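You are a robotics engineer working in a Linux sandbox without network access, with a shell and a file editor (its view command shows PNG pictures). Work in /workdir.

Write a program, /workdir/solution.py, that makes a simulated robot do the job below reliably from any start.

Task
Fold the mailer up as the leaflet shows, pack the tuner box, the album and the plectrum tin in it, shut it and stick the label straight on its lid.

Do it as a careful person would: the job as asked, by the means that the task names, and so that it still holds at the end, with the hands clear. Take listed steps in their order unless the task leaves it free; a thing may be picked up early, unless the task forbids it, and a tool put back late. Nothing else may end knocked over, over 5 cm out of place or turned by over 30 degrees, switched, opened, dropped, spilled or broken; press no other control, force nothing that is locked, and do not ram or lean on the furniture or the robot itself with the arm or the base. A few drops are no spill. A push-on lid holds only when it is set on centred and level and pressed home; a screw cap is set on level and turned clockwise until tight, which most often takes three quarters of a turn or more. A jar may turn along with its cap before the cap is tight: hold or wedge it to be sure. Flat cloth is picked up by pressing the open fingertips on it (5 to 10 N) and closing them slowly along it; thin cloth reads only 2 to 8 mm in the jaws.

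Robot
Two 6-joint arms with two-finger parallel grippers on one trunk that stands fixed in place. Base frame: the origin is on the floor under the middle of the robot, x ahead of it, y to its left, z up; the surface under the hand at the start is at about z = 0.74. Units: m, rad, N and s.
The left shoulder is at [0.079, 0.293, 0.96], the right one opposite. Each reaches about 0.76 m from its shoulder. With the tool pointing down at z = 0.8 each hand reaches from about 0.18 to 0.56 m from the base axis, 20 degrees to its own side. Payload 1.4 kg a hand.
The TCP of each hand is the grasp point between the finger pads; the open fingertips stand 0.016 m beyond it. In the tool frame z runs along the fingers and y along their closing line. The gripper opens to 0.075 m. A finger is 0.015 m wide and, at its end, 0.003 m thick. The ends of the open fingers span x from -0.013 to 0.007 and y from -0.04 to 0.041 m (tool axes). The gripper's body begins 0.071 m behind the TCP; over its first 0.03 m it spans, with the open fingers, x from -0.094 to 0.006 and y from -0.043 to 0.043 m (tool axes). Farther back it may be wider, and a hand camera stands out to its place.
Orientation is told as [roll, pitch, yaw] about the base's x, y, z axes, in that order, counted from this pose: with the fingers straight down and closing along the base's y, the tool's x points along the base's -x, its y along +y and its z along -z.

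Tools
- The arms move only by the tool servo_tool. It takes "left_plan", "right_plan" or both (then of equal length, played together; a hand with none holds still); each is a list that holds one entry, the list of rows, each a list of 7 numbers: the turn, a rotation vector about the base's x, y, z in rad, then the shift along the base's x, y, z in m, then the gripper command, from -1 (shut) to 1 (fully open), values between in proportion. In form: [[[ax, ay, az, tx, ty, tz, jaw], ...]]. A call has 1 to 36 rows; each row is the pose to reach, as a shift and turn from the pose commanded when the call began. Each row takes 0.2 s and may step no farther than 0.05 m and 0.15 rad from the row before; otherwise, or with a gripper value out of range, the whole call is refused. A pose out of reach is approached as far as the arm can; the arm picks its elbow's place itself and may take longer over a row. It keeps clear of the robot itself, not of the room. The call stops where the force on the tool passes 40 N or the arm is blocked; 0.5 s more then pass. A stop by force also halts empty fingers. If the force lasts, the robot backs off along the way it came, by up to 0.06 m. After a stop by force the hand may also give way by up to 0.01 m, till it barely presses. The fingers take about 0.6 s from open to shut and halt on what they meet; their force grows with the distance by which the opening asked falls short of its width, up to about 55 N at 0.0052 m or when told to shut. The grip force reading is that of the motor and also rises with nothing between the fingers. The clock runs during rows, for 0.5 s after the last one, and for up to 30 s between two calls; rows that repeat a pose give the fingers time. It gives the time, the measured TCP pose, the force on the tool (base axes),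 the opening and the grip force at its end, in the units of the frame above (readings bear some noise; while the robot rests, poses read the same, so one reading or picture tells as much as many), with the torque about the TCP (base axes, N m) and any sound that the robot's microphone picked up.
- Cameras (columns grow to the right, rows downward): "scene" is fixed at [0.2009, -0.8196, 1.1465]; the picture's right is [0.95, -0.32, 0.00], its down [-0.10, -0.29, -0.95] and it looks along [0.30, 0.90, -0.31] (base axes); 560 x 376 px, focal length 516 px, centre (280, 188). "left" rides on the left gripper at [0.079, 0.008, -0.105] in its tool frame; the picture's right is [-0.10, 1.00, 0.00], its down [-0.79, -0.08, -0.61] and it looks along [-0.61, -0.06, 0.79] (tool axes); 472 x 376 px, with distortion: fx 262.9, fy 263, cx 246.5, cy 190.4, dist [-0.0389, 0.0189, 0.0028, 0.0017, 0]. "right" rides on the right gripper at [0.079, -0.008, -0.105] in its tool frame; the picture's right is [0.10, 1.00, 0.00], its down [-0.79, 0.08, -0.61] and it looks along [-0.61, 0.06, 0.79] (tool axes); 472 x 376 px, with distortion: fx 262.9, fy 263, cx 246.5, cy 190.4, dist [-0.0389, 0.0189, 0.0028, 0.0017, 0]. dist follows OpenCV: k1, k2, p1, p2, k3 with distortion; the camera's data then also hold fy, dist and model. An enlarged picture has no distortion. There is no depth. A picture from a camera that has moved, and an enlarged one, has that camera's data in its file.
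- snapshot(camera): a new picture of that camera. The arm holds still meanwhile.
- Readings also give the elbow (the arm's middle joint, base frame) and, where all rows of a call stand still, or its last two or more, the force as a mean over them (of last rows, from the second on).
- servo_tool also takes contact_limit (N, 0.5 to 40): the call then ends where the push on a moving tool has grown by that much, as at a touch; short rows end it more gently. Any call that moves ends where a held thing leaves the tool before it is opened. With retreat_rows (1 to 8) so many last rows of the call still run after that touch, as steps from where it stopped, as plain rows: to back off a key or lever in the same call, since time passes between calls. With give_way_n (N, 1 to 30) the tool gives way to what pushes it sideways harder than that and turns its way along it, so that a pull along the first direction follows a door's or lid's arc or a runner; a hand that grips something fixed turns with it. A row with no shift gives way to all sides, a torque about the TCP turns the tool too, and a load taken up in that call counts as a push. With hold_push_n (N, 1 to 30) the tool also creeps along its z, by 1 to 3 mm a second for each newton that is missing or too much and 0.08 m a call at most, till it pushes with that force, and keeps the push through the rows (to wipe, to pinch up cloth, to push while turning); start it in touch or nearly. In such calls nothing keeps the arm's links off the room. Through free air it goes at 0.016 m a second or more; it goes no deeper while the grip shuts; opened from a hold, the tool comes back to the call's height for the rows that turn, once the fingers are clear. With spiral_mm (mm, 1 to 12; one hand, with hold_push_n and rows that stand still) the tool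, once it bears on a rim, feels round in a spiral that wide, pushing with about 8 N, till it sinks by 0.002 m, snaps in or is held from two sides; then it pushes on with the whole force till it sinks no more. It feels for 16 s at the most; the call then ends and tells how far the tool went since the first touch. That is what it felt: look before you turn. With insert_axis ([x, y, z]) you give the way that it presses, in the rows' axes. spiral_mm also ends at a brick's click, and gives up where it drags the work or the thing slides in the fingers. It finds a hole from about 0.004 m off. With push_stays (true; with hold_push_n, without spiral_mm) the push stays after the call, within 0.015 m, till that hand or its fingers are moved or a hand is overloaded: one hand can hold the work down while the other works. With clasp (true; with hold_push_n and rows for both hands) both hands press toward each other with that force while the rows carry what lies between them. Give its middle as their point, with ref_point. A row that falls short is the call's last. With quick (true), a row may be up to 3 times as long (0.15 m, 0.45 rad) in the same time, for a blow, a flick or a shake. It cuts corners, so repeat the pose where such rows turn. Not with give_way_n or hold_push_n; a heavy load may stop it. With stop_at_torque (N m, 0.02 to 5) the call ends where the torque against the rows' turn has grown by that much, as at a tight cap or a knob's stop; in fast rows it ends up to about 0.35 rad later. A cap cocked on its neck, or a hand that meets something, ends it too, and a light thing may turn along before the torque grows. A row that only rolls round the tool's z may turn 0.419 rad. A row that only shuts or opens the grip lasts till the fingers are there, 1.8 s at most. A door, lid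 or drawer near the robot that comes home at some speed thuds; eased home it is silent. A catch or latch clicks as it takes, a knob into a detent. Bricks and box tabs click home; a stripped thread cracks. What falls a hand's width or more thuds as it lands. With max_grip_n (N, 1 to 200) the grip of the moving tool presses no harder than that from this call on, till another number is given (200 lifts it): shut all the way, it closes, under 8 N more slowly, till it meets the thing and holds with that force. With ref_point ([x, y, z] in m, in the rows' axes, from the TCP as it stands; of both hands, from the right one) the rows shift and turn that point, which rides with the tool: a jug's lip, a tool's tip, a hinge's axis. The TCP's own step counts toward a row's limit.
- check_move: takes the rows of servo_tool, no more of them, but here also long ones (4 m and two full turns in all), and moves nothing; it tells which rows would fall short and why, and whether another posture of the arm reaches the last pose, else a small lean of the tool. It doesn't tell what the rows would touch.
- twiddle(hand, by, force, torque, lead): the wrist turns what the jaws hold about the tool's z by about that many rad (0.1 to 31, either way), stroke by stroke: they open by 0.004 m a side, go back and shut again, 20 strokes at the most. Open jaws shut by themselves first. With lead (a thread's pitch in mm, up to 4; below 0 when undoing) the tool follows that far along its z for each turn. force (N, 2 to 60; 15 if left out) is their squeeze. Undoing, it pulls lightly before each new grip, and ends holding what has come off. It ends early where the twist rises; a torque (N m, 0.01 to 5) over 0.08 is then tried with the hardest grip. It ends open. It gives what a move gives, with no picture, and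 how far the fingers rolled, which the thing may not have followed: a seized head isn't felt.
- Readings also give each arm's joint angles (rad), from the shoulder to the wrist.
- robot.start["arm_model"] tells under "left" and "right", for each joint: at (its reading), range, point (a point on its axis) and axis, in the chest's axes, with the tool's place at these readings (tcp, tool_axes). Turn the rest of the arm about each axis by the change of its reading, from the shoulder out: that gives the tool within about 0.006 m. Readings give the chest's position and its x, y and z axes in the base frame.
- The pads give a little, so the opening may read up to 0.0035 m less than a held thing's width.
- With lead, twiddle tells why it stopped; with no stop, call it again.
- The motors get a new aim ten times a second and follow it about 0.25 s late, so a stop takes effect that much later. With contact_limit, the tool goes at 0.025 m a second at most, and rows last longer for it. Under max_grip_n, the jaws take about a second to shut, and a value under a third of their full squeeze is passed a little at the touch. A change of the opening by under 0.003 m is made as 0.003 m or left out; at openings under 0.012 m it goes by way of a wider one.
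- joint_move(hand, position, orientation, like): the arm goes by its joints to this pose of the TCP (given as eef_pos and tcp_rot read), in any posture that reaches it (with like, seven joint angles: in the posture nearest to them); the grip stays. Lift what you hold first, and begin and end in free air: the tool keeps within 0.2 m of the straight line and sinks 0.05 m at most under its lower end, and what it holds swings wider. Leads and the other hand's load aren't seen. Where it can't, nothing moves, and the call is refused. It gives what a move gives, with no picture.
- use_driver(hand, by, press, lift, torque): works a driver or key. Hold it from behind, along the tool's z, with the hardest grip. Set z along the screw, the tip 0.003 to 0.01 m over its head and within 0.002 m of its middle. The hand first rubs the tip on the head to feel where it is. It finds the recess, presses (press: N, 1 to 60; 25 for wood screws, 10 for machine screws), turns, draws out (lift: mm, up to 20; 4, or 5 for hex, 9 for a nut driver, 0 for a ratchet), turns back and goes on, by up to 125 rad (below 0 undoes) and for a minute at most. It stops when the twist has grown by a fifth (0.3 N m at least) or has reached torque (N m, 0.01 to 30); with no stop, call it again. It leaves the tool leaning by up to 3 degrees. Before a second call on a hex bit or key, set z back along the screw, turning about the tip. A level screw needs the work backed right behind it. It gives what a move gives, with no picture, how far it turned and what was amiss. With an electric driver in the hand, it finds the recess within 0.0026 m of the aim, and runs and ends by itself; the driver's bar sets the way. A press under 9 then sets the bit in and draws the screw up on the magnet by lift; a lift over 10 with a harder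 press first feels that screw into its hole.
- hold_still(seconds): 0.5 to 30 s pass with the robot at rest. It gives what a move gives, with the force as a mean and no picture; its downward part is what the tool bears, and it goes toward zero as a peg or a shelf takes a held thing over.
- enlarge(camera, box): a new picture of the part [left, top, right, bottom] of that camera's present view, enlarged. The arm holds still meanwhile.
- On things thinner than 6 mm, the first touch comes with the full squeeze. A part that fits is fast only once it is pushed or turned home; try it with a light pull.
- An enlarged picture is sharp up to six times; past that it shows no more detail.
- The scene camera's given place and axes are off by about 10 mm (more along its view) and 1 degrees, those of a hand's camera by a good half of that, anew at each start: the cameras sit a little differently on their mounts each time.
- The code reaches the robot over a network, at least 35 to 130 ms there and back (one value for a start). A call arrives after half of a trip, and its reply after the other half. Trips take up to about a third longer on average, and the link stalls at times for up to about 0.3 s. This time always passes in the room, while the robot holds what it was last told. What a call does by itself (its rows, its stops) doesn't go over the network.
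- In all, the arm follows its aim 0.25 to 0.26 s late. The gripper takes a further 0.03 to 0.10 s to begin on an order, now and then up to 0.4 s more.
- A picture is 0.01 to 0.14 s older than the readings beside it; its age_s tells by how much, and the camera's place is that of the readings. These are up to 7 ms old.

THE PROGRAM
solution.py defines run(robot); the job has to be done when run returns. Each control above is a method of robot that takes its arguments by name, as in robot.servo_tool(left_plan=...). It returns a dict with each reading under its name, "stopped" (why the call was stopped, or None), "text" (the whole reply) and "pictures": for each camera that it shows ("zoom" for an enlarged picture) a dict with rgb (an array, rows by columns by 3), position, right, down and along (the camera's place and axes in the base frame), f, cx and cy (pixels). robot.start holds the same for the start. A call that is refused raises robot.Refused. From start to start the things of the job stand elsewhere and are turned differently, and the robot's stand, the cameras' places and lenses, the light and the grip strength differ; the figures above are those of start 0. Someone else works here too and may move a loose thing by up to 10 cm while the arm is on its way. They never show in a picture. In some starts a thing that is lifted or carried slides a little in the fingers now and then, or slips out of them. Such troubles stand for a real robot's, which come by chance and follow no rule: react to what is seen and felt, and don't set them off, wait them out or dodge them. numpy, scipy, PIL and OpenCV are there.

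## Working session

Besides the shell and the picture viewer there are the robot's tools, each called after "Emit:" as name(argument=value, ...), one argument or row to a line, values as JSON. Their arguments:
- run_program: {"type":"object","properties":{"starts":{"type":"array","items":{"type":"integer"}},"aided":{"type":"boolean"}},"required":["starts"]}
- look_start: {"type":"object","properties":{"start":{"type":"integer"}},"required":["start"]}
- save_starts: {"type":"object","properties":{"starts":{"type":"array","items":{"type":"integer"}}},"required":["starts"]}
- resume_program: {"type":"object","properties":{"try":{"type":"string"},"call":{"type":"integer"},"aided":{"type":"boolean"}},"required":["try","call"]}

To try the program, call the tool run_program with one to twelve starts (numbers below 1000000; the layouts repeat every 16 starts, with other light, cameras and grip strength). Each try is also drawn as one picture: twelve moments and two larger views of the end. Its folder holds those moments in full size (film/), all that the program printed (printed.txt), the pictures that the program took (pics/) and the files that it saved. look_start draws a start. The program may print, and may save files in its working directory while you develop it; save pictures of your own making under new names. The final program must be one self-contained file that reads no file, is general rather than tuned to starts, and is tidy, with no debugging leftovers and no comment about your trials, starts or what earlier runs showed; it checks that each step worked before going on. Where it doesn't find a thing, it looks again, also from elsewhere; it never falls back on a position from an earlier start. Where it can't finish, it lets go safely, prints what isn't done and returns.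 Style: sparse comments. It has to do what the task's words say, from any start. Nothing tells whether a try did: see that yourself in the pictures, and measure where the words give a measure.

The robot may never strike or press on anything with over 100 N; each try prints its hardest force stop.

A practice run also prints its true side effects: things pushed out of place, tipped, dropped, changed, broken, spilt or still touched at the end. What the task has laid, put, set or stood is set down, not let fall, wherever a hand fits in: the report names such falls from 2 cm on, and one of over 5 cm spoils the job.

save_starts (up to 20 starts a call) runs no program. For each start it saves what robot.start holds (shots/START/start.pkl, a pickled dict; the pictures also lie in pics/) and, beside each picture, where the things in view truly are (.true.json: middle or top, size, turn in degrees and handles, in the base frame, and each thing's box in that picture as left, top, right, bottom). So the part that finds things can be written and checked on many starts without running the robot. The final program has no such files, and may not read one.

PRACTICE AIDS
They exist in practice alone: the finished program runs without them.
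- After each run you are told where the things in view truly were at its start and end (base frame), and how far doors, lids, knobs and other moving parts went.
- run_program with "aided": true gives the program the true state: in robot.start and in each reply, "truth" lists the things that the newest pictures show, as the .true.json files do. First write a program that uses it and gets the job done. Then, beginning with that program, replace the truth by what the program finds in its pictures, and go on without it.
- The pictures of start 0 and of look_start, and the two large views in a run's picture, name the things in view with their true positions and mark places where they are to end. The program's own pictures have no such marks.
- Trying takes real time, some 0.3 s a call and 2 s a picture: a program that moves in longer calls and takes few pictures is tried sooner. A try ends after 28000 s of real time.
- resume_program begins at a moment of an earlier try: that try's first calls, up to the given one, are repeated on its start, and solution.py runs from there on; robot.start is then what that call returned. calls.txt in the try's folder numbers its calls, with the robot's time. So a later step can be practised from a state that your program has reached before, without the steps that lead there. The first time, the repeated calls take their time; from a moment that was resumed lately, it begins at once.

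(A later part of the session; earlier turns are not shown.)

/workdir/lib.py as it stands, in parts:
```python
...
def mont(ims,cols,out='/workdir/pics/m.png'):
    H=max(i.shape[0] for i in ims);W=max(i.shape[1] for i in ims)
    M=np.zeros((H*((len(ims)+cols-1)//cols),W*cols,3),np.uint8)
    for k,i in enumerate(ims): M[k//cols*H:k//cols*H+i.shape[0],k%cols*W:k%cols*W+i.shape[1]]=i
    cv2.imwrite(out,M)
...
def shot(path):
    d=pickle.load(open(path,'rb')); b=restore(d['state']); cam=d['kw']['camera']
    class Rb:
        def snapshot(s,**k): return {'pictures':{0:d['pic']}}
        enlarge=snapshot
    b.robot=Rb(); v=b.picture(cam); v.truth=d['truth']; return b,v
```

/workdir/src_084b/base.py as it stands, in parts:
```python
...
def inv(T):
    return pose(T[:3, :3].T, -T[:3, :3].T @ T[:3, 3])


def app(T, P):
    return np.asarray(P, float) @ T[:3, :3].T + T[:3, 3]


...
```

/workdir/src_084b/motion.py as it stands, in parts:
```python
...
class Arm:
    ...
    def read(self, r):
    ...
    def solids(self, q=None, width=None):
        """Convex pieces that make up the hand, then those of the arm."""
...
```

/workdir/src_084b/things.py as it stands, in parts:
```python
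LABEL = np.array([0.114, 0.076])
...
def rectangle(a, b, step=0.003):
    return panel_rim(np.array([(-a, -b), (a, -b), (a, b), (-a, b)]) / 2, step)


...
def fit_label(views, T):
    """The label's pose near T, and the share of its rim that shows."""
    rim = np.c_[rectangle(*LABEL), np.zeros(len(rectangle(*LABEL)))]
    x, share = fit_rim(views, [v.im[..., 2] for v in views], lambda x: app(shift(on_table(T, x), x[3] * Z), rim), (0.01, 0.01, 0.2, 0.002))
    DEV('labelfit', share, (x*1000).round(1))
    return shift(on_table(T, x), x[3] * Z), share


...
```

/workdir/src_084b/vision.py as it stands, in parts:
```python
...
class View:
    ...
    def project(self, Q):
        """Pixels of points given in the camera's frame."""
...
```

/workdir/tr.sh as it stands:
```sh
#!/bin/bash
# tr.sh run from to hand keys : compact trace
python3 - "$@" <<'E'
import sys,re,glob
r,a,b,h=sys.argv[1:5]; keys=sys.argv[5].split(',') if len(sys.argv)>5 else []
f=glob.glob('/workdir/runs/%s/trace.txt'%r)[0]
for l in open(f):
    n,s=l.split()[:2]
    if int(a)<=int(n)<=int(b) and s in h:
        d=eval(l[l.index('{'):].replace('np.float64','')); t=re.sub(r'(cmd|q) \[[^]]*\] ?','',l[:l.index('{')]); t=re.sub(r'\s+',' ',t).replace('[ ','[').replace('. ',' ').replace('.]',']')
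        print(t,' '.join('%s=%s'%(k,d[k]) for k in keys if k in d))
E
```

```bash
cd /workdir && cat lib.py; ls runs/090_start56/shot07* runs/090_start56/shot068* runs/090_start56/shot069*; ./tr.sh 090_start56 686 705 r; cat src/world.py
```

```text
import pickle,glob,os,sys,json,time
for _n in open('/workdir/srcs').read().split(): exec(open('/workdir/'+_n).read())
np.set_printoptions(suppress=True,linewidth=200,precision=2)
def log(*a): print(*a)
def draw(view,C,angles,sc=1):
    im=cv2.resize(view.rgb[:,:,::-1],None,fx=sc,fy=sc,interpolation=cv2.INTER_CUBIC)
    n,at,px,nm=visible_edges(view,frames(C,angles))
    for p in px: cv2.circle(im,tuple(np.round((p+0.5)*sc-0.5).astype(int).tolist()),1,(255,0,0),-1)
    return im
def mont(ims,cols,out='/workdir/pics/m.png'):
    H=max(i.shape[0] for i in ims);W=max(i.shape[1] for i in ims)
    M=np.zeros((H*((len(ims)+cols-1)//cols),W*cols,3),np.uint8)
    for k,i in enumerate(ims): M[k//cols*H:k//cols*H+i.shape[0],k%cols*W:k%cols*W+i.shape[1]]=i
    cv2.imwrite(out,M)
def sketch(items,M,views=('top','side','front'),S=900,W=400,H=380,label=''):
    """items: list of ('arm',arm,q,width) / ('box',M,angles) / ('pts',P)"""
    out=[]
    for vw in views:
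        A={'top':np.array([[0,-1,0],[-1,0,0]]),'side':np.array([[1,0,0],[0,0,-1]]),'front':np.array([[0,-1,0],[0,0,-1]])}[vw]
        c={'top':[0.04,0,0],'side':[0.03,0,0.16],'front':[0,0,0.16]}[vw]
        im=np.full((H,W,3),255,np.uint8)
        px=lambda P:np.round(((app(inv(M),P)-c)@A.T*S+[W/2,H/2])*16).astype(np.int32)
        for it in items:
            if it[0]=='box':
                for n,T in panel_poses(it[2]).items():
                    o=PANELS[n][3]; cv2.polylines(im,[px(app(it[1]@T,np.c_[o,0*o[:,0]+MID]))],True,(0,140,200),1,cv2.LINE_AA,4)
            elif it[0]=='pts':
                for p in px(it[1]): cv2.circle(im,tuple((p//16).tolist()),0,(90,90,90),-1)
            else:
                h,l=it[1].solids(it[2],it[3])
                for s in h+l[2:]: cv2.polylines(im,[cv2.convexHull(px(s))],True,(200,0,0) if it[1].side>0 else (0,130,0),1,cv2.LINE_AA,4)
        cv2.putText(im,label,(3,14),0,0.45,(0,0,0)); cv2.rectangle(im,(0,0),(W-1,H-1),(150,150,150)); out.append(im)
    return out
def offline(start=3):
    class Rb: pass
    r=Rb(); r.start=pickle.load(open(f'/workdir/shots/{start}/start.pkl','rb'))
    return globals().get('Job',World)(r)
def pshow(p,M):
    for a,T,c,q in zip(p.aims,p.poses,p.costs,p.Q):
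        R=M[:3,:3].T@T[:3,:3]
        print('  at',(app(inv(M),a.at)*1000).round(0),'z',R[:,2],'x',R[:,0],'cost %.1f'%c,'q',(q/D).round(0))
def shot(path):
    d=pickle.load(open(path,'rb')); b=restore(d['state']); cam=d['kw']['camera']
    class Rb:
        def snapshot(s,**k): return {'pictures':{0:d['pic']}}
        enlarge=snapshot
    b.robot=Rb(); v=b.picture(cam); v.truth=d['truth']; return b,v
runs/090_start56/shot0680.pkl
runs/090_start56/shot0681.pkl
runs/090_start56/shot0682.pkl
runs/090_start56/shot0683.pkl
runs/090_start56/shot0684.pkl
runs/090_start56/shot0685.pkl
runs/090_start56/shot0687.pkl
runs/090_start56/shot0688.pkl
runs/090_start56/shot0693.pkl
runs/090_start56/shot0704.pkl
runs/090_start56/shot0705.pkl
runs/090_start56/shot0716.pkl
runs/090_start56/shot0717.pkl
runs/090_start56/shot0718.pkl
runs/090_start56/shot0720.pkl
runs/090_start56/shot0721.pkl
runs/090_start56/shot0726.pkl
runs/090_start56/shot0736.pkl
runs/090_start56/shot0737.pkl
runs/090_start56/shot0748.pkl
runs/090_start56/shot0749.pkl
runs/090_start56/shot0750.pkl
runs/090_start56/shot0752.pkl
runs/090_start56/shot0753.pkl
runs/090_start56/shot0758.pkl
runs/090_start56/shot0770.pkl
runs/090_start56/shot0771.pkl
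runs/090_start56/shot0782.pkl
runs/090_start56/shot0783.pkl
runs/090_start56/shot0784.pkl
runs/090_start56/shot0786.pkl
runs/090_start56/shot0787.pkl
runs/090_start56/shot0792.pkl
686 r goal [133.3 -314 170.3] at [132.6 -311.9 165.4] push [0 0 0] F [-3.2 -1 -0.4] w 0.0745  
689 r goal [100.7 -332.3 86.1] at [92.6 -332.7 74.1] push [0 0 0] F [-0 1.3 0.9] w 0.0265  
690 r goal [100.7 -332.3 86.1] at [104.1 -331 88.8] push [0 0 0] F [-0.3 1.3 -0.6] w 0.0265  
691 r goal [100.7 -332.3 86.1] at [104.6 -331.3 89.3] push [0 0 0] F [1.2 -0.6 -1.9] w 0.0265  
692 r goal [100.7 -332.3 86.1] at [98.1 -334 85.5] push [0 0 0] F [1.4 -0.8 -1.3] w 0.0265  
694 r goal [131.7 -336.5 79.3] at [130.9 -335.1 74.6] push [0 0 0] F [-0.9 0.1 2.4] w 0.0265  
695 r goal [131.7 -336.5 79.3] at [132 -337.1 78.1] push [0 0 0] F [1.1 -0.4 -1.5] w 0.0265  
696 r goal [131.7 -336.5 79.3] at [131.4 -337.2 79.1] push [0 0 0] F [1.9 -0.1 -2 ] w 0.0265  
697 r goal [131.7 -336.5 79.3] at [130.6 -337.9 79.1] push [0 0 0] F [0.4 -0.7 -2.7] w 0.0  
698 r goal [131.7 -336.5 79.3] at [130.6 -337.8 79.1] push [0 0 0] F [1.9 0.4 -2 ] w 0.0  
700 r goal [166.7 -337.8 239.3] at [165.8 -337 240 ] push [0 0 0] F [0.2 1.1 -1.4] w 0.0  
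701 r goal [-7.4 -20 199.4] at [-6.7 -21.2 196.5] push [0 0 0] F [-0.2 -3.1 -1.2] w 0.0  


class Failed(Exception):
    """A step could not be done."""


def require(condition, trouble):
    if not condition:
        raise Failed(trouble)


STAND = np.array(slab(-0.12, 0.15, -0.42, 0.42, 0.835) + slab(-0.12, 0.15, -0.42, 0.42, 0.895))


class World(Body):
    """The robot with its cameras and what it knows of the mailer."""

    def __init__(self, robot):
        super().__init__(robot)
        self.M = None  # the mailer's floor on the table
        self.angles = dict.fromkeys(PANELS, 0.0)
        self.locked = set()  # the hinges that can no longer move
        self.loose = {}  # the ranges of the hinges that the present step may move
        self.scene_fix = np.zeros(6)
        self.lenses = {c: self.view_of(c, pic) for c, pic in robot.start["pictures"].items()}

    def picture(self, camera, box=None):
        r = self.robot.snapshot(camera=camera) if box is None else self.robot.enlarge(camera=camera, box=box)
        return self.view_of(camera, next(iter(r["pictures"].values())))

    def view_of(self, camera, pic):
        view = View(pic)
        view.arm = self.arms.get(camera)
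        view.nominal = view.T
        if view.arm:
            view.on_hand, view.width = inv(view.arm.reported) @ view.T, view.arm.width
            view.q = view.arm.q - view.arm.zero
        self.place_view(view)
        return view

    def place_view(self, view):
        arm = view.arm
        view.T = arm.chain.fk(view.q + arm.zero) @ nudge(view.on_hand, arm.mount) if arm else nudge(view.nominal, self.scene_fix)
        view.blocked[:] = 0
        for a in self.arms.values():
            hand, links = a.solids()
            block(view, hand[:-2] if a is arm else hand + links, 5)
        if not arm:
            block(view, [STAND])

    def zoom(self, camera, points, margin=0.02):
        """An enlarged picture that takes in these points; None if the camera faces elsewhere."""
        full, arm = self.lenses[camera], self.arms.get(camera)
        Q = app(inv(arm.at @ nudge(full.on_hand, arm.mount) if arm else nudge(full.nominal, self.scene_fix)), np.array(points))
        px = full.project(Q)
        shown = (Q[:, 2] > 0.03) & np.all((px > 0) & (px < full.size), 1)
        if shown.mean() < 0.25:
            return None
        px = px[shown]
        half = np.ptp(px, axis=0) / 2 + margin / Q[shown, 2].mean() * full.f[0]
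        half = min(max(np.max(half / full.size), 0.085), 0.5) * full.size
        mid = np.clip((px.max(0) + px.min(0)) / 2, half, full.size - half)
        return self.picture(camera, None if half[0] > 0.45 * full.size[0] else [int(v) for v in (*(mid - half), *(mid + half))])

    def views(self, points, margin=0.03):
        return [v for v in (self.zoom(c, points, margin) for c in self.lenses) if v]

    def look(self, step=0.008, **ranges):
        """Brings the mailer's place and angles up to date; ranges are those of the hinges that may have moved."""
        reach = [self.corners(**{n: r[k] * D for n, r in ranges.items()}) for k in (0, 1)]
        fit = Fit(self.views(np.vstack(reach + [self.corners()])), self.M, self.angles, self.locked).run(ranges, step)
        if fit.share < 0.5:
            wide = Fit([self.picture(c) for c in self.lenses], self.M, self.angles, self.locked)
            wide.search_round()
            fit = max(fit, wide.run(ranges), key=lambda f: f.share)
        self.M, self.angles = fit.M, fit.angles
        return fit

    def corners(self, **angles):
        return np.vstack([app(T, P) for T, P in zip(frames(self.M, {**self.angles, **angles}), OUTLINES)])

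    def calibrate(self, sights):
        """Joint zero errors of both arms and the blank's place, from hand pictures of the flat blank."""
        M0 = self.M

        def unpack(x):
            return nudge(M0, [x[0], x[1], x[2], 0, 0, x[3]]), {self.left: x[4:10], self.right: x[10:16]}

        weights = []
        for view, C, cov in sights:
            tip = app(inv(C) @ inv(view.on_hand), [0, 0, -0.1])
            G = np.block([[np.eye(3), np.cross(np.eye(3), tip)], [np.zeros((3, 3)), np.eye(3)]])
            noise = G @ np.diag([0.0008] * 3 + [0.003] * 3) ** 2 @ G.T
            weights.append(np.linalg.cholesky(np.linalg.inv(cov + noise)).T)
        scale = np.r_[0.05, 0.05, 0.001, 0.2, [0.025] * 12, [0.004] * 6]

        def mount(arm, x):
            turned = x[16:19] if arm is self.left else x[19:22]
            m = arm.mount + np.r_[0, 0, 0, turned]
            m[:3] -= np.cross(turned, [0, 0, 0.13])
            return m

        def res(x):
            M, zero = unpack(x)
            e = []
            for (view, C, _), W in zip(sights, weights):
                T = view.arm.chain.fk(view.q + zero[view.arm]) @ nudge(view.on_hand, mount(view.arm, x))
                E = inv(C) @ inv(T) @ M
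                e.append(W @ np.r_[E[:3, 3], logr(E[:3, :3])])
            return np.r_[np.concatenate(e), x / scale]
        r = least_squares(res, np.zeros(22), loss="soft_l1", x_scale=scale)
        self.M, zero = unpack(r.x)
        return zero, {a: mount(a, r.x) for a in zero}

    def survey(self):
        """Finds the blank and calibrates the arms and cameras on it."""
        L, R = self.left, self.right
        self.move({a: Way(self.home(a), 0.075) for a in (L, R)})
        sights, views = [], {L: [], R: []}
        for a in (R, L):
            self.move({a: Way(tool([-0.25, -0.25 * a.side, -1], [-1, 0.35 * a.side, 0], [0.35, 0.04 * a.side, 0.93]))})
            views[a].append(self.picture(a.name))
            view = views[a][0]
            a.mount = fit_mount(views[a])
            self.place_view(view)
            C, cov, share = fit_view(view, inv(view.T) @ find_blank(view), {})
            if share > 0.4:
                sights.append((view, C, cov))
            self.move({a: Way(self.home(a))})
        require(sights, "the blank was not found")
        M = sights[0][0].T @ sights[0][1]
        self.M = pose(rv(Z * np.arctan2(M[1, 0], M[0, 0])), [*M[:2, 3], TABLE])
        for a in (R, L):
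            s = a.side
            for z, x, p in (([0.1, -0.2, -1], [-1, 0.1, 0], [0.03, 0.10, 0.10]), ([0.3, -0.3, -1], [-0.1, 1, 0], [0.0, -0.03, 0.10]),
                            ([0.5, -0.6, -1], [0.4, 1, 0], [0.1, 0.02, 0.13]), ([0, -0.7, -1], [-1, 0.2, 0], [0.06, 0.03, 0.10]),
                            ([-0.1, 0.1, -1], [-0.5, -1, 0], [0.0, 0.16, 0.11])):
                flip = [1, s, 1]
                place = app(self.M, np.multiply(p, flip))
                place[:2] = max(place[0], 0.33), s * max(s * place[1], -0.05)
                T = tool(np.multiply(z, flip), np.multiply(x, flip), place)
                if a.chain.ik(T, margin=0.08)[1] > 1e-3:
                    continue
                self.move({a: Way(T)})
                view = self.picture(a.name)
                views[a].append(view)
                C, cov, share = fit_view(view, inv(view.T) @ self.M, {})
                if share < 0.5:
                    C, cov, share = fit_view(view, inv(view.T) @ find_blank(view), {})
                if share > 0.45:
                    sights.append((view, C, cov))
            self.move({a: Way(self.home(a))})
            a.mount = fit_mount(views[a])
        zero, mount = self.calibrate(sights)
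        for a in (L, R):
            a.zero, a.mount = zero[a], mount[a]
            a.read(self.reply)
            a.rest()
        self.calibrate_scene()

    def calibrate_scene(self):
        view = self.zoom("scene", self.corners(), 0.04)
        best = (0, None)
        for C0 in (inv(view.T) @ self.M, inv(view.T) @ find_blank(view)):
            C, _, share = fit_view(view, C0, {}, sigma=(0.03, 0.03))
            best = max(best, (share, C), key=lambda b: b[0])
        if best[0] > 0.3:
            E = inv(view.nominal) @ self.M @ inv(best[1])
            self.scene_fix = np.r_[E[:3, 3], logr(E[:3, :3])]

    def home(self, a):
        return tool([0, 0, -1], [-1, 0.3 * a.side, 0], [0.33, 0.27 * a.side, 0.95])
```

```bash
cd /workdir && sed -n 1,140p src/vision.py
```

```text
THICK = 0.003
MID = THICK / 2
TABLE = 0.74


def mirrored(half):
    return half + [(u, -v) for u, v in half[::-1]]


def blank_panels():
    """name: (parent, hinge point, hinge axis, outline) of the flat blank, in mm; u runs to the lid, v left."""
    P = {
        "floor": (None, (0, 0), (1, 0), mirrored([(-66.5, 108), (66.5, 108)])),
        "front": ("floor", (-66.5, 0), (0, 1), mirrored([(-119, 3), (-123, 9), (-129, 10.5), (-129, 105), (-66.5, 105)])),
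        "back": ("floor", (66.5, 0), (0, -1), mirrored([(66.5, 105), (129.5, 105)])),
        "lid": ("back", (129.5, 0), (0, -1), mirrored([(129.5, 97), (259, 97)])),
        "tuck": ("lid", (259, 0), (0, -1), mirrored([(259, 92), (301, 91.5), (308.5, 89.5), (314, 84), (316, 77)])),
    }
    ear = [(68.5, 105), (68.5, 160), (71, 165), (76, 167), (107, 167), (125.5, 144), (127.5, 105)]
    wing = [(132.5, 97), (137, 112), (149, 127), (165, 140), (185, 150), (233, 150), (251, 97)]
    for s, n in ((1, "l"), (-1, "r")):
        def side(points, k=1):
            return [(k * u, s * v) for u, v in points]
        P["outer_" + n] = ("floor", (0, 108 * s), (s, 0), side([(-66.5, 108), (-66.5, 171.2), (66.5, 171.2), (66.5, 108)]))
        P["top_" + n] = ("outer_" + n, (0, 171.2 * s), (s, 0), side([(-63, 171.2), (-63, 178), (63, 178), (63, 171.2)]))
        P["inner_" + n] = ("top_" + n, (0, 178 * s), (s, 0), side([(-62, 178), (-60.5, 240), (60.5, 240), (62, 178)]))
        P["fear_" + n] = ("front", (-98, 105 * s), (s, 0), side(ear, -1))
        P["bear_" + n] = ("back", (98, 105 * s), (s, 0), side(ear))
        P["wing_" + n] = ("lid", (193, 97 * s), (s, 0), side(wing))
    return {n: (p, np.array([*h, MID * 1000]) / 1000, unit([*a, 0]), np.array(o) / 1000) for n, (p, h, a, o) in P.items()}


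PANELS = blank_panels()
SLOTS = [np.array([(a * 19.3, b * 99.5), (a * 47.7, b * 99.5), (a * 47.7, b * 104), (a * 19.3, b * 104)]) / 1000
         for a in (-1, 1) for b in (-1, 1)]


def panel_poses(angles):
    out = {}
    for n, (parent, point, axis, _) in PANELS.items():
        out[n] = np.eye(4) if parent is None else out[parent] @ turn(axis, point, angles.get(n, 0.0))
    return out


def inside(poly, pts):
    a, b = poly[:, None], np.roll(poly, -1, 0)[:, None]
    x, y = pts[None, :, 0], pts[None, :, 1]
    cross = (a[..., 1] > y) != (b[..., 1] > y)
    at = a[..., 0] + (y - a[..., 1]) * (b[..., 0] - a[..., 0]) / (b[..., 1] - a[..., 1] + 1e-12)
    return (cross & (x < at)).sum(0) % 2 == 1


def rim_points(step=0.005):
    """Points round each panel: panel, place, direction along the rim, direction away from the card, cut or crease."""
    rows = []
    for n, poly, sense in [(n, p[3], 1) for n, p in PANELS.items()] + [("floor", s, -1) for s in SLOTS]:
        for a, b in zip(poly, np.roll(poly, -1, 0)):
            t = unit(b - a)
            out = np.array([t[1], -t[0]])
            out = out * sense * (-1 if inside(poly, ((a + b) / 2 + 1e-4 * out)[None])[0] else 1)
            k = max(1, round(np.linalg.norm(b - a) / step))
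            pts = a + (b - a) * ((np.arange(k) + 0.5) / k)[:, None]
            joined = np.any([inside(p[3], pts + 0.0006 * out) for p in PANELS.values()], 0) & (sense > 0)
            rows += [(NAMES.index(n), [*p, MID], [*t, 0], [*out, 0], not j) for p, j in zip(pts, joined)]
    return [np.array(c) for c in zip(*rows)]


def half_planes(outline):
    hull = cv2.convexHull(outline.astype(np.float32))[:, 0]
    t = np.roll(hull, -1, 0) - hull
    n = np.c_[t[:, 1], -t[:, 0]] / np.linalg.norm(t, axis=1)[:, None]
    return np.resize(np.c_[n, -np.sum(n * hull, 1)], (10, 3))


def carries(a, b):
    return b is not None and (a == b or carries(a, PANELS[b][0]))


NAMES = list(PANELS)
RIM_PANEL, RIM_AT, RIM_ALONG, RIM_OUT, RIM_CUT = rim_points()
OUTLINES = [np.c_[p[3], np.full(len(p[3]), MID)] for p in PANELS.values()]
BOUNDS = np.array([half_planes(p[3]) for p in PANELS.values()])
CARRIES = np.array([[carries(a, b) for b in NAMES] for a in NAMES])


class View:
    """A picture with its camera; T is the camera's pose as the robot reports it."""

    def __init__(self, pic):
        self.rgb = np.asarray(pic["rgb"])
        U, _, V = np.linalg.svd(np.array([pic["right"], pic["down"], pic["along"]]).T)
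        self.T = pose(U @ V, pic["position"])
        self.f = np.array([pic["f"], pic.get("fy", pic["f"])])
        self.c = np.array([pic["cx"], pic["cy"]]) - 0.5
        self.dist = np.array(pic.get("dist", [0.0] * 5), float)
        self.size = np.array(self.rgb.shape[1::-1])
        im = cv2.GaussianBlur(self.rgb.astype(np.float32), (0, 0), 0.6)
        self.im = im
        self.yellow = np.minimum(im[..., 0], im[..., 1] * 1.25) - 1.6 * im[..., 2]
        self.blocked = np.zeros(self.rgb.shape[:2], np.uint8)

    def project(self, Q):
        """Pixels of points given in the camera's frame."""
        p = Q[..., :2] / np.maximum(Q[..., 2:], 1e-3)
        x, y = p[..., 0], p[..., 1]
        k1, k2, p1, p2, _ = self.dist
        r = np.minimum(x * x + y * y, 2.5)
        g = 1 + k1 * r + k2 * r * r
        p = np.stack([x * g + 2 * p1 * x * y + p2 * (r + 2 * x * x), y * g + p1 * (r + 2 * y * y) + 2 * p2 * x * y], -1)
        return p * self.f + self.c

    def rays(self, px):
        K = np.array([[self.f[0], 0, self.c[0]], [0, self.f[1], self.c[1]], [0, 0, 1]])
        p = cv2.undistortPoints(np.asarray(px, float).reshape(-1, 1, 2), K, self.dist).reshape(-1, 2)
        return np.c_[p, np.ones(len(p))]

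    def sample(self, im, px):
        px = np.asarray(px, np.float32)
        grid = px if px.ndim == 3 else px[None]
        out = cv2.remap(im, grid[..., 0], grid[..., 1], cv2.INTER_LINEAR, borderMode=cv2.BORDER_REPLICATE)
        return out if px.ndim == 3 else out[0]

    def free(self, px, margin=3):
        ok = np.all((px > margin) & (px < self.size - 1 - margin), -1)
        return ok & (self.sample(self.blocked, np.clip(px, -9, 999)) == 0)


def frames(C, angles):
    return C @ np.array(list(panel_poses(angles).values()))


def each(F, P):
    return np.einsum("nij,nj->ni", F[:, :3, :3], P) + F[:, :3, 3]


def silhouette(view, F, shrink=1):
    """The pixels that the mailer covers, for F = its panels' poses in the camera's frame."""
    mask = np.zeros(view.size[::-1] // shrink, np.uint8)
```

```bash
cd /workdir && for d in runs/090_start*; do echo $d; grep "labelfit\|held label\|FAILED: the label" $d/log.txt | tail -n +2 | head -12 | tr '\n' '|' | sed 's/  */ /g'; echo; done
cat > /tmp/lab.py <<'E'
exec(open('lib.py').read())
ims=[]
for n in (687,693):
    b,v=shot('runs/090_start56/shot%04d.pkl'%n)
    im=cv2.resize(v.rgb[:,:,::-1],None,fx=2,fy=2,interpolation=cv2.INTER_CUBIC)
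    rim = np.c_[rectangle(*LABEL), np.zeros(len(rectangle(*LABEL)))]
    T,sh=fit_label([v],b.label)
    for P,c in ((app(b.label,rim),(0,0,255)),(app(T,rim),(255,0,0)),(np.vstack(b.right.solids()[0][:1]+b.right.solids()[0][4:5]),(0,255,0))):
        for p in v.project(app(inv(v.T),P)): cv2.circle(im,tuple(np.round((p+0.5)*2-0.5).astype(int).tolist()),1,c,-1)
    ims.append(im); print([t for t in v.truth if 'label' in t['name']], b.G@np.r_[[t for t in v.truth if t['name']=='label'][0]['centre'],1],b.label[:3,3]*1000,T[:3,3]*1000)
mont(ims,2)
E
python3 /tmp/lab.py
```

```text
runs/090_start48
 labelfit 0.93 [ -0.9 2.3 -57.7 1.1]| labelfit 0.91 [-4.8 -0.2 -4.9 2.7]| held label [ 2.6 3.6 -0.1] [-0.8 -0.4 -0.7] 0.23 0.92| held label [ 2.7 3.4 -0.4] [-0.8 -0.4 -0.7] 0.23 0.92| held label [ 2.8 4. -0.6] [-0.7 -0.4 -0.7] 0.23 0.91|
runs/090_start50
 labelfit 0.93 [ 1.1 -2. -34.5 0.5]| labelfit 0.91 [-6.4 -0.5 -3. 2.4]| held label [ 9.3 3.7 -0.8] [-0.6 0. -1.3] 0.22 0.91| held label [ 9.3 4.5 -1.3] [-0.6 0.1 -1.1] 0.22 0.84| held label [ 9.6 4.3 -1. ] [-0.7 0.2 -1.2] 0.22 0.85|
runs/090_start51
 labelfit 0.95 [ 0.3 -1.2 35. -0.8]| labelfit 0.91 [-5.5 -3. -6. 3.9]| held label [ 7.7 1.1 -0.3] [0.4 0.6 0.4] 0.22 0.83| held label [ 7.3 1.6 -1.4] [ 0.6 -0.3 0.2] 0.24 0.88| held label [ 7.1 3.2 -1.9] [ 0.8 -0.6 0.2] 0.24 0.88|
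runs/090_start52
 labelfit 0.9 [ -1.8 -0.6 -30.4 1.3]| labelfit 0.91 [ -8.7 -2.7 -13.4 2.8]| held label [ 4.9 4.8 -0.3] [-0.8 0.3 0.2] 0.22 0.59| held label [ 5.7 5.4 -2.3] [-1. 0.2 0.1] 0.23 0.57| held label [ 4.8 4.3 -1.1] [-0.9 0.2 0.1] 0.23 0.57|
runs/090_start53
 labelfit 0.86 [ 2.2 2.2 -34.7 1. ]| labelfit 0.92 [-5.2 -1.7 0.7 3.3]| held label [9.2 1.1 1. ] [ 0.3 0.7 -3.1] 0.22 0.59| held label [9.3 1. 1.6] [ 0.2 0.5 -3.1] 0.22 0.62| held label [8.9 2.5 0.1] [ 0.4 0.5 -2.9] 0.23 0.61|
runs/090_start55
 labelfit 0.82 [ 0.3 0.7 -13. 0.8]| labelfit 0.89 [-4.2 -0.2 2.7 3.5]| held label [-0. -0. -0.] [-0. 0. 0.1] 0.15 0.01| FAILED: the label isn't in the hand| labelfit 0.84 [ 0.3 2.3 -7.5 0.8]| labelfit 0.91 [-2.5 1.9 5.5 3. ]| held label [ 1.1 7.1 -1. ] [ 0.2 0.1 -5.9] 0.22 0.65| held label [ 2.3 7.6 -2.3] [-0.1 -0.2 -6. ] 0.23 0.61| held label [ 1.9 7.5 -2.4] [ 0.3 -0. -5.8] 0.22 0.61|
runs/090_start56
 labelfit 0.94 [ -0.6 -1.5 -66.6 1.1]| labelfit 0.9 [-9. -2.4 1.3 3.2]| held label [-1.4 0. -0.1] [ 0. 0.5 -0.1] 0.16 0.01| FAILED: the label isn't in the hand| labelfit 0.94 [ -0.5 -1.6 -65.9 1.2]| labelfit 0.9 [-9.1 -3.2 0.2 4.1]| held label [0. 0. 0.] [-0. -0. 0.] 0.15 0.0| FAILED: the label isn't in the hand| labelfit 0.94 [ -0.5 -1.6 -64. 1.1]| labelfit 0.91 [-8.3 -2. 2.1 3.2]| held label [3.6 0. 0.1] [-0. -0.8 0.3] 0.13 0.01| FAILED: the label isn't in the hand|
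runs/090_start57
 labelfit 0.91 [ 0.5 0.8 -107.4 0.8]| labelfit 0.91 [-3.5 -1.3 -7.7 1.4]| held label [ 3.7 2.4 -1.4] [ 0.4 -1.2 0.7] 0.23 0.88| held label [4.7 4.1 0.2] [ 0.6 -0.1 0. ] 0.22 0.79| held label [ 4.4 2.6 -1. ] [ 0.7 -0.7 0.2] 0.23 0.89|
runs/090_start58
 labelfit 0.94 [ 2.2 0.7 -64.7 -1.3]| labelfit 0.91 [-1.7 0. 0.9 0.1]| held label [ 1. -0.6 -1.5] [-0.1 0.9 2.6] 0.21 0.9| held label [ 0.4 0.3 -2.6] [-0.3 0.7 2.3] 0.22 0.77| held label [ 0.4 0.6 -2. ] [0.1 0.3 2.3] 0.23 0.86|
runs/090_start59

runs/090_start60
 labelfit 0.91 [ 1. -0.5 22.1 0.9]| labelfit 0.9 [-6.8 0.8 -0.5 2.3]| held label [ 5.8 3. -0.6] [ 0.1 -0.1 0.8] 0.22 0.88| held label [ 5.7 3.7 -1.2] [-0.3 -0.2 0.9] 0.22 0.88| held label [ 5.3 3.2 -1.4] [ 0.1 -0.1 0.8] 0.22 0.9|
runs/090_start61
 labelfit 0.95 [ 0.9 2.2 -117.5 -0.7]| labelfit 0.91 [-1.1 4. 0.2 -0.7]| held label [ 4.1 -0.2 -3.9] [ 0.2 0.8 -1.5] 0.22 0.91| held label [ 2.8 1.2 -4.8] [ 0.5 0.7 -1.8] 0.22 0.66| held label [ 3.2 0.6 -4.4] [ 0.4 0.6 -1.8] 0.21 0.67|
     labelfit 0.91 [0.7 2.4 3.2 2.9]
[{'name': 'label', 'centre': [0.532, -0.329, 0.815], 'size': [0.076, 0.114, 0.0], 'yaw': -93.0, 'tilt': 0, 'foot_top_z': [0.814, 0.816]}, {'name': 'label feeder', 'centre': [0.558, -0.331, 0.777], 'size': [0.12, 0.118, 0.075], 'yaw': -93.0, 'tilt': 0, 'foot_top_z': [0.74, 0.815]}] [ 0.54 -0.33  0.82  1.  ] [ 539.27 -333.77  815.38] [ 539.98 -331.39  818.28]
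     labelfit 0.9 [-9.  -2.4  1.3  3.2]
[{'name': 'label', 'centre': [0.532, -0.329, 0.815], 'size': [0.076, 0.114, 0.0], 'yaw': -93.0, 'tilt': 0, 'foot_top_z': [0.814, 0.816]}, {'name': 'label feeder', 'centre': [0.558, -0.331, 0.777], 'size': [0.12, 0.118, 0.075], 'yaw': -93.0, 'tilt': 0, 'foot_top_z': [0.74, 0.815]}] [ 0.54 -0.33  0.82  1.  ] [ 540.45 -331.49  816.12] [ 531.41 -333.91  819.28]
```

View /workdir/pics/m.png

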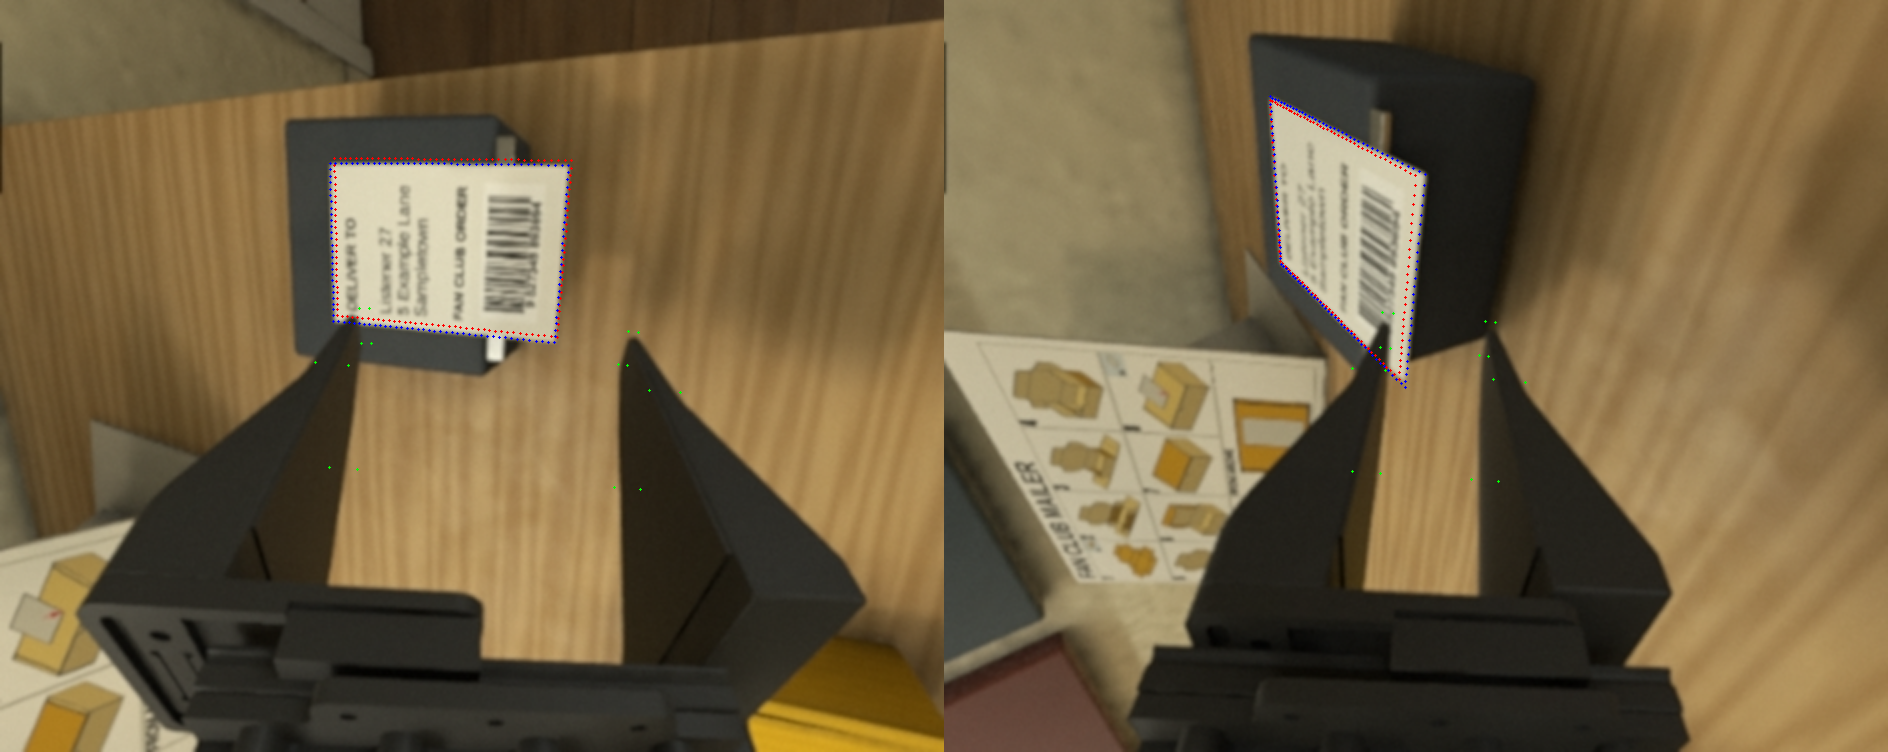

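```bash
cd /workdir && grep -n "== 18\|== 19" runs/090_start55/log.txt; n=$(grep "== 18" runs/090_start55/log.txt | sed 's/.*call \([0-9]*\).*/\1/'); ./tr.sh 090_start55 $n $((n+55)) r; grep -n "album\|FAILED\|plan\|item" runs/090_start59/log.txt | head -60
```

```text
85:== 18 shut the lid | call 731 t 1556 | (0.359 0.024 0) album [ -3 -26  29] -89/0 plect [-5 54 11] 89/180
100:== 19 stick the label on | call 823 t 1776 | 
733 r goal [35.6 -492.4 176.2] at [32.8 -491.1 173.9] push [0 0 0] F [-0.1 -0.6 0.7] w 0.075  
737 r goal [5.4 -473 85.9] at [-2.8 -467.9 73.9] push [0 0 0] F [0 -0.5 0.8] w 0.026  
738 r goal [5.4 -473 85.9] at [8.3 -474.3 89.5] push [0 0 0] F [1.4 0.3 -1.1] w 0.026  
739 r goal [5.4 -473 85.9] at [9.4 -475.7 91.8] push [0 0 0] F [0.8 0 -1.4] w 0.026  
740 r goal [5.4 -473 85.9] at [3.9 -472.7 82.8] push [0 0 0] F [-0.2 -0 0.5] w 0.026  
742 r goal [41 -472.1 79.4] at [38.2 -469.9 75 ] push [0 0 0] F [-1 0.6 2.4] w 0.026  
743 r goal [41 -472.1 79.4] at [44.4 -476.2 84.8] push [0 0 0] F [1.2 0.4 -1.7] w 0.026  
744 r goal [41 -472.1 79.4] at [38.9 -473.8 78 ] push [0 0 0] F [0.5 0.5 0.9] w 0.026  
745 r goal [41 -472.1 79.4] at [41 -473.3 79.6] push [0 0 0] F [0.4 -0.5 -1.4] w 0.026  
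746 r goal [41 -472.1 79.3] at [46.4 -477.4 89.9] push [0 0 0] F [0.3 -1 -0.4] w 0.0  
747 r goal [41 -472.1 79.3] at [46.6 -477.4 90.1] push [0 0 0] F [-1.1 0 -1 ] w 0.0  
749 r goal [75.8 -470.6 239.3] at [76 -470.1 241.2] push [0 0 0] F [0.2 -0.4 -1.2] w 0.0  
750 r goal [-7.4 -20 199.4] at [-10.8 -18.2 194 ] push [0 0 0] F [-1.2 -2.3 -0.2] w 0.0  
758 r goal [-7 -19.6 199.4] at [-8.6 -16.2 196.4] push [0 0 0] F [-1 -2.4 0.6] w 0.0  
759 r goal [-8.6 -16.2 196.4] at [-8.9 -15.3 196.4] push [0 0 0] F [-0.7 -0.5 -0.1] w 0.03  
760 r goal [-37.3 -16.3 244.2] at [-37.1 -11.5 247.4] push [0 0 0] F [1.5 0.2 -1.4] w 0.03  
764 r goal [-51 -247.8 380.6] at [-53.7 -250.3 383.1] push [0 0 0] F [0.5 0.3 1.2] w 0.03  
769 r goal [36.7 -493.9 176.2] at [34.9 -492.7 173.3] push [0 0 0] F [-1 -1.1 0.4] w 0.0746  
773 r goal [11.4 -474.6 85.8] at [2.7 -471.8 76.3] push [0 0 0] F [0.6 -0.5 1.1] w 0.0257  
774 r goal [11.4 -474.6 85.8] at [12.2 -475.2 89.4] push [0 0 0] F [0.7 -0.7 -1.3] w 0.0257  
775 r goal [11.4 -474.6 85.8] at [11.4 -475.1 85.6] push [0 0 0] F [-1.4 0.2 0.4] w 0.0257  
777 r goal [48.6 -471.4 78.8] at [47.1 -471.8 74.2] push [0 0 0] F [-2.8 -0.2 1.6] w 0.0257  
778 r goal [48.6 -471.4 78.8] at [47.4 -472.7 77.6] push [0 0 0] F [1 -0.4 -1.6] w 0.0257  
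779 r goal [48.6 -471.4 78.8] at [48.8 -471.7 79.7] push [0 0 0] F [1.2 -0.7 -2 ] w 0.0257  
780 r goal [48.6 -471.4 78.8] at [57.2 -471.3 97.7] push [0 0 0] F [-0.4 -0.4 0.1] w 0.0001  
781 r goal [48.6 -471.4 78.8] at [57.2 -471.3 97.7] push [0 0 0] F [0.3 -0.7 0.6] w 0.0001  
783 r goal [83.5 -469.6 238.7] at [82.9 -469.7 239.7] push [0 0 0] F [0.2 0 -2.7] w 0.0001  
784 r goal [-7.4 -20 199.4] at [-9.1 -19.5 194.6] push [0 0 0] F [-0 -1.4 -0.9] w 0.0001  
2:     item tuner box 0.62141824 0.49
3:     item album 0.8738501 0.33
4:     item plectrum tin 1.1126602 0.56
8:     item plectrum tin 1.1200581 0.37
9:     item plectrum tin 1.0645301 0.38
10:    plan grip_plan l 0 [23 28]
11:     item album 0.42636076 0.13
12:     item album 0.93648416 0.23
13:    plan grip_plan l 0 [24 40]
14:     item album 0.70384926 0.2
15:     item album 0.7676541 0.19
16:    plan grip_plan l 1 [16 22]
17:     item album 0.7926241 0.29
18:    plan grip_plan l 0 [ 45 105]
19:     item album 0.46687844 0.09
20:     item album 0.28960878 0.24
21:     item album 0.90119934 0.41
22:  FAILED: the album could not be picked up
27:    plan front_plan r 1 [ 1  1  0  1  1  1  1  1  2  0  1  0  0  0  1 24]
30:    plan front_plan r 1 [ 1  1  0  1  1  1  1  1  2  0  1  0  0  0  1 22]
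35:    plan back_plan l 0 [ 0  0  0  1  2  3  0  2  3  1  2 10  0  0  5 22 48  5]
36:    plan plan_hold r 0 [ 0 44]
40:    plan front_ear_plan r 0 [78 75 75  0  0 16 17 10  1  0]
41:    plan front_ear_plan l 0 [ 0  0  0  0  0 25 31 22  7 25]
42:    plan front_ear_plan r 0 [78 75 75  0  0 16 17 31 66 86]
49:    plan steady_plan r 0 [ 3 13  1  1]
59:     item tuner box 1.0974786 0.41
60:    plan put_plan l 0 [ 0  0  0 25]
61:     item tuner box 1.1055143 0.44
64:    plan grip_plan l 0 [39 70]
65:     item album 0.32236242 0.09
66:     item album 0.31518492 0.21
67:     item album 0.9017485 0.34
68:    plan grip_plan l 0 [11 13]
69:     item album 0.9193252 0.09
70:    plan grip_plan l 0 [17 35]
71:     item album 0.76729 0.44
72:    plan grip_plan l 0 [41 91]
73:     item album 0.57176447 0.13
74:    plan grip_plan l 0 [48 57]
75:     item album 0.27014643 0.07
76:     item album 0.62306046 0.2
77:  FAILED: the album could not be picked up
79:    plan grip_plan l 0 [24 36]
80:     item album 0.54321 0.1
81:     item album 0.2719171 0.23
82:     item album 0.8912958 0.41
83:    plan grip_plan l 0 [40 73]
84:     item album 0.5258156 0.11
85:     item album 0.31225252 0.15
86:     item album 0.90057755 0.42
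87:    plan grip_plan l 0 [39 72]
88:     item album 0.2921553 0.08
89:     item album 0.28891122 0.17
90:     item album 0.89694726 0.33
91:    plan grip_plan l 0 [11 13]
92:     item album 0.9061182 0.11
93:    plan grip_plan l 0 [16 35]
94:     item album 0.3123518 0.08
95:     item album 0.040515482 0.2
```

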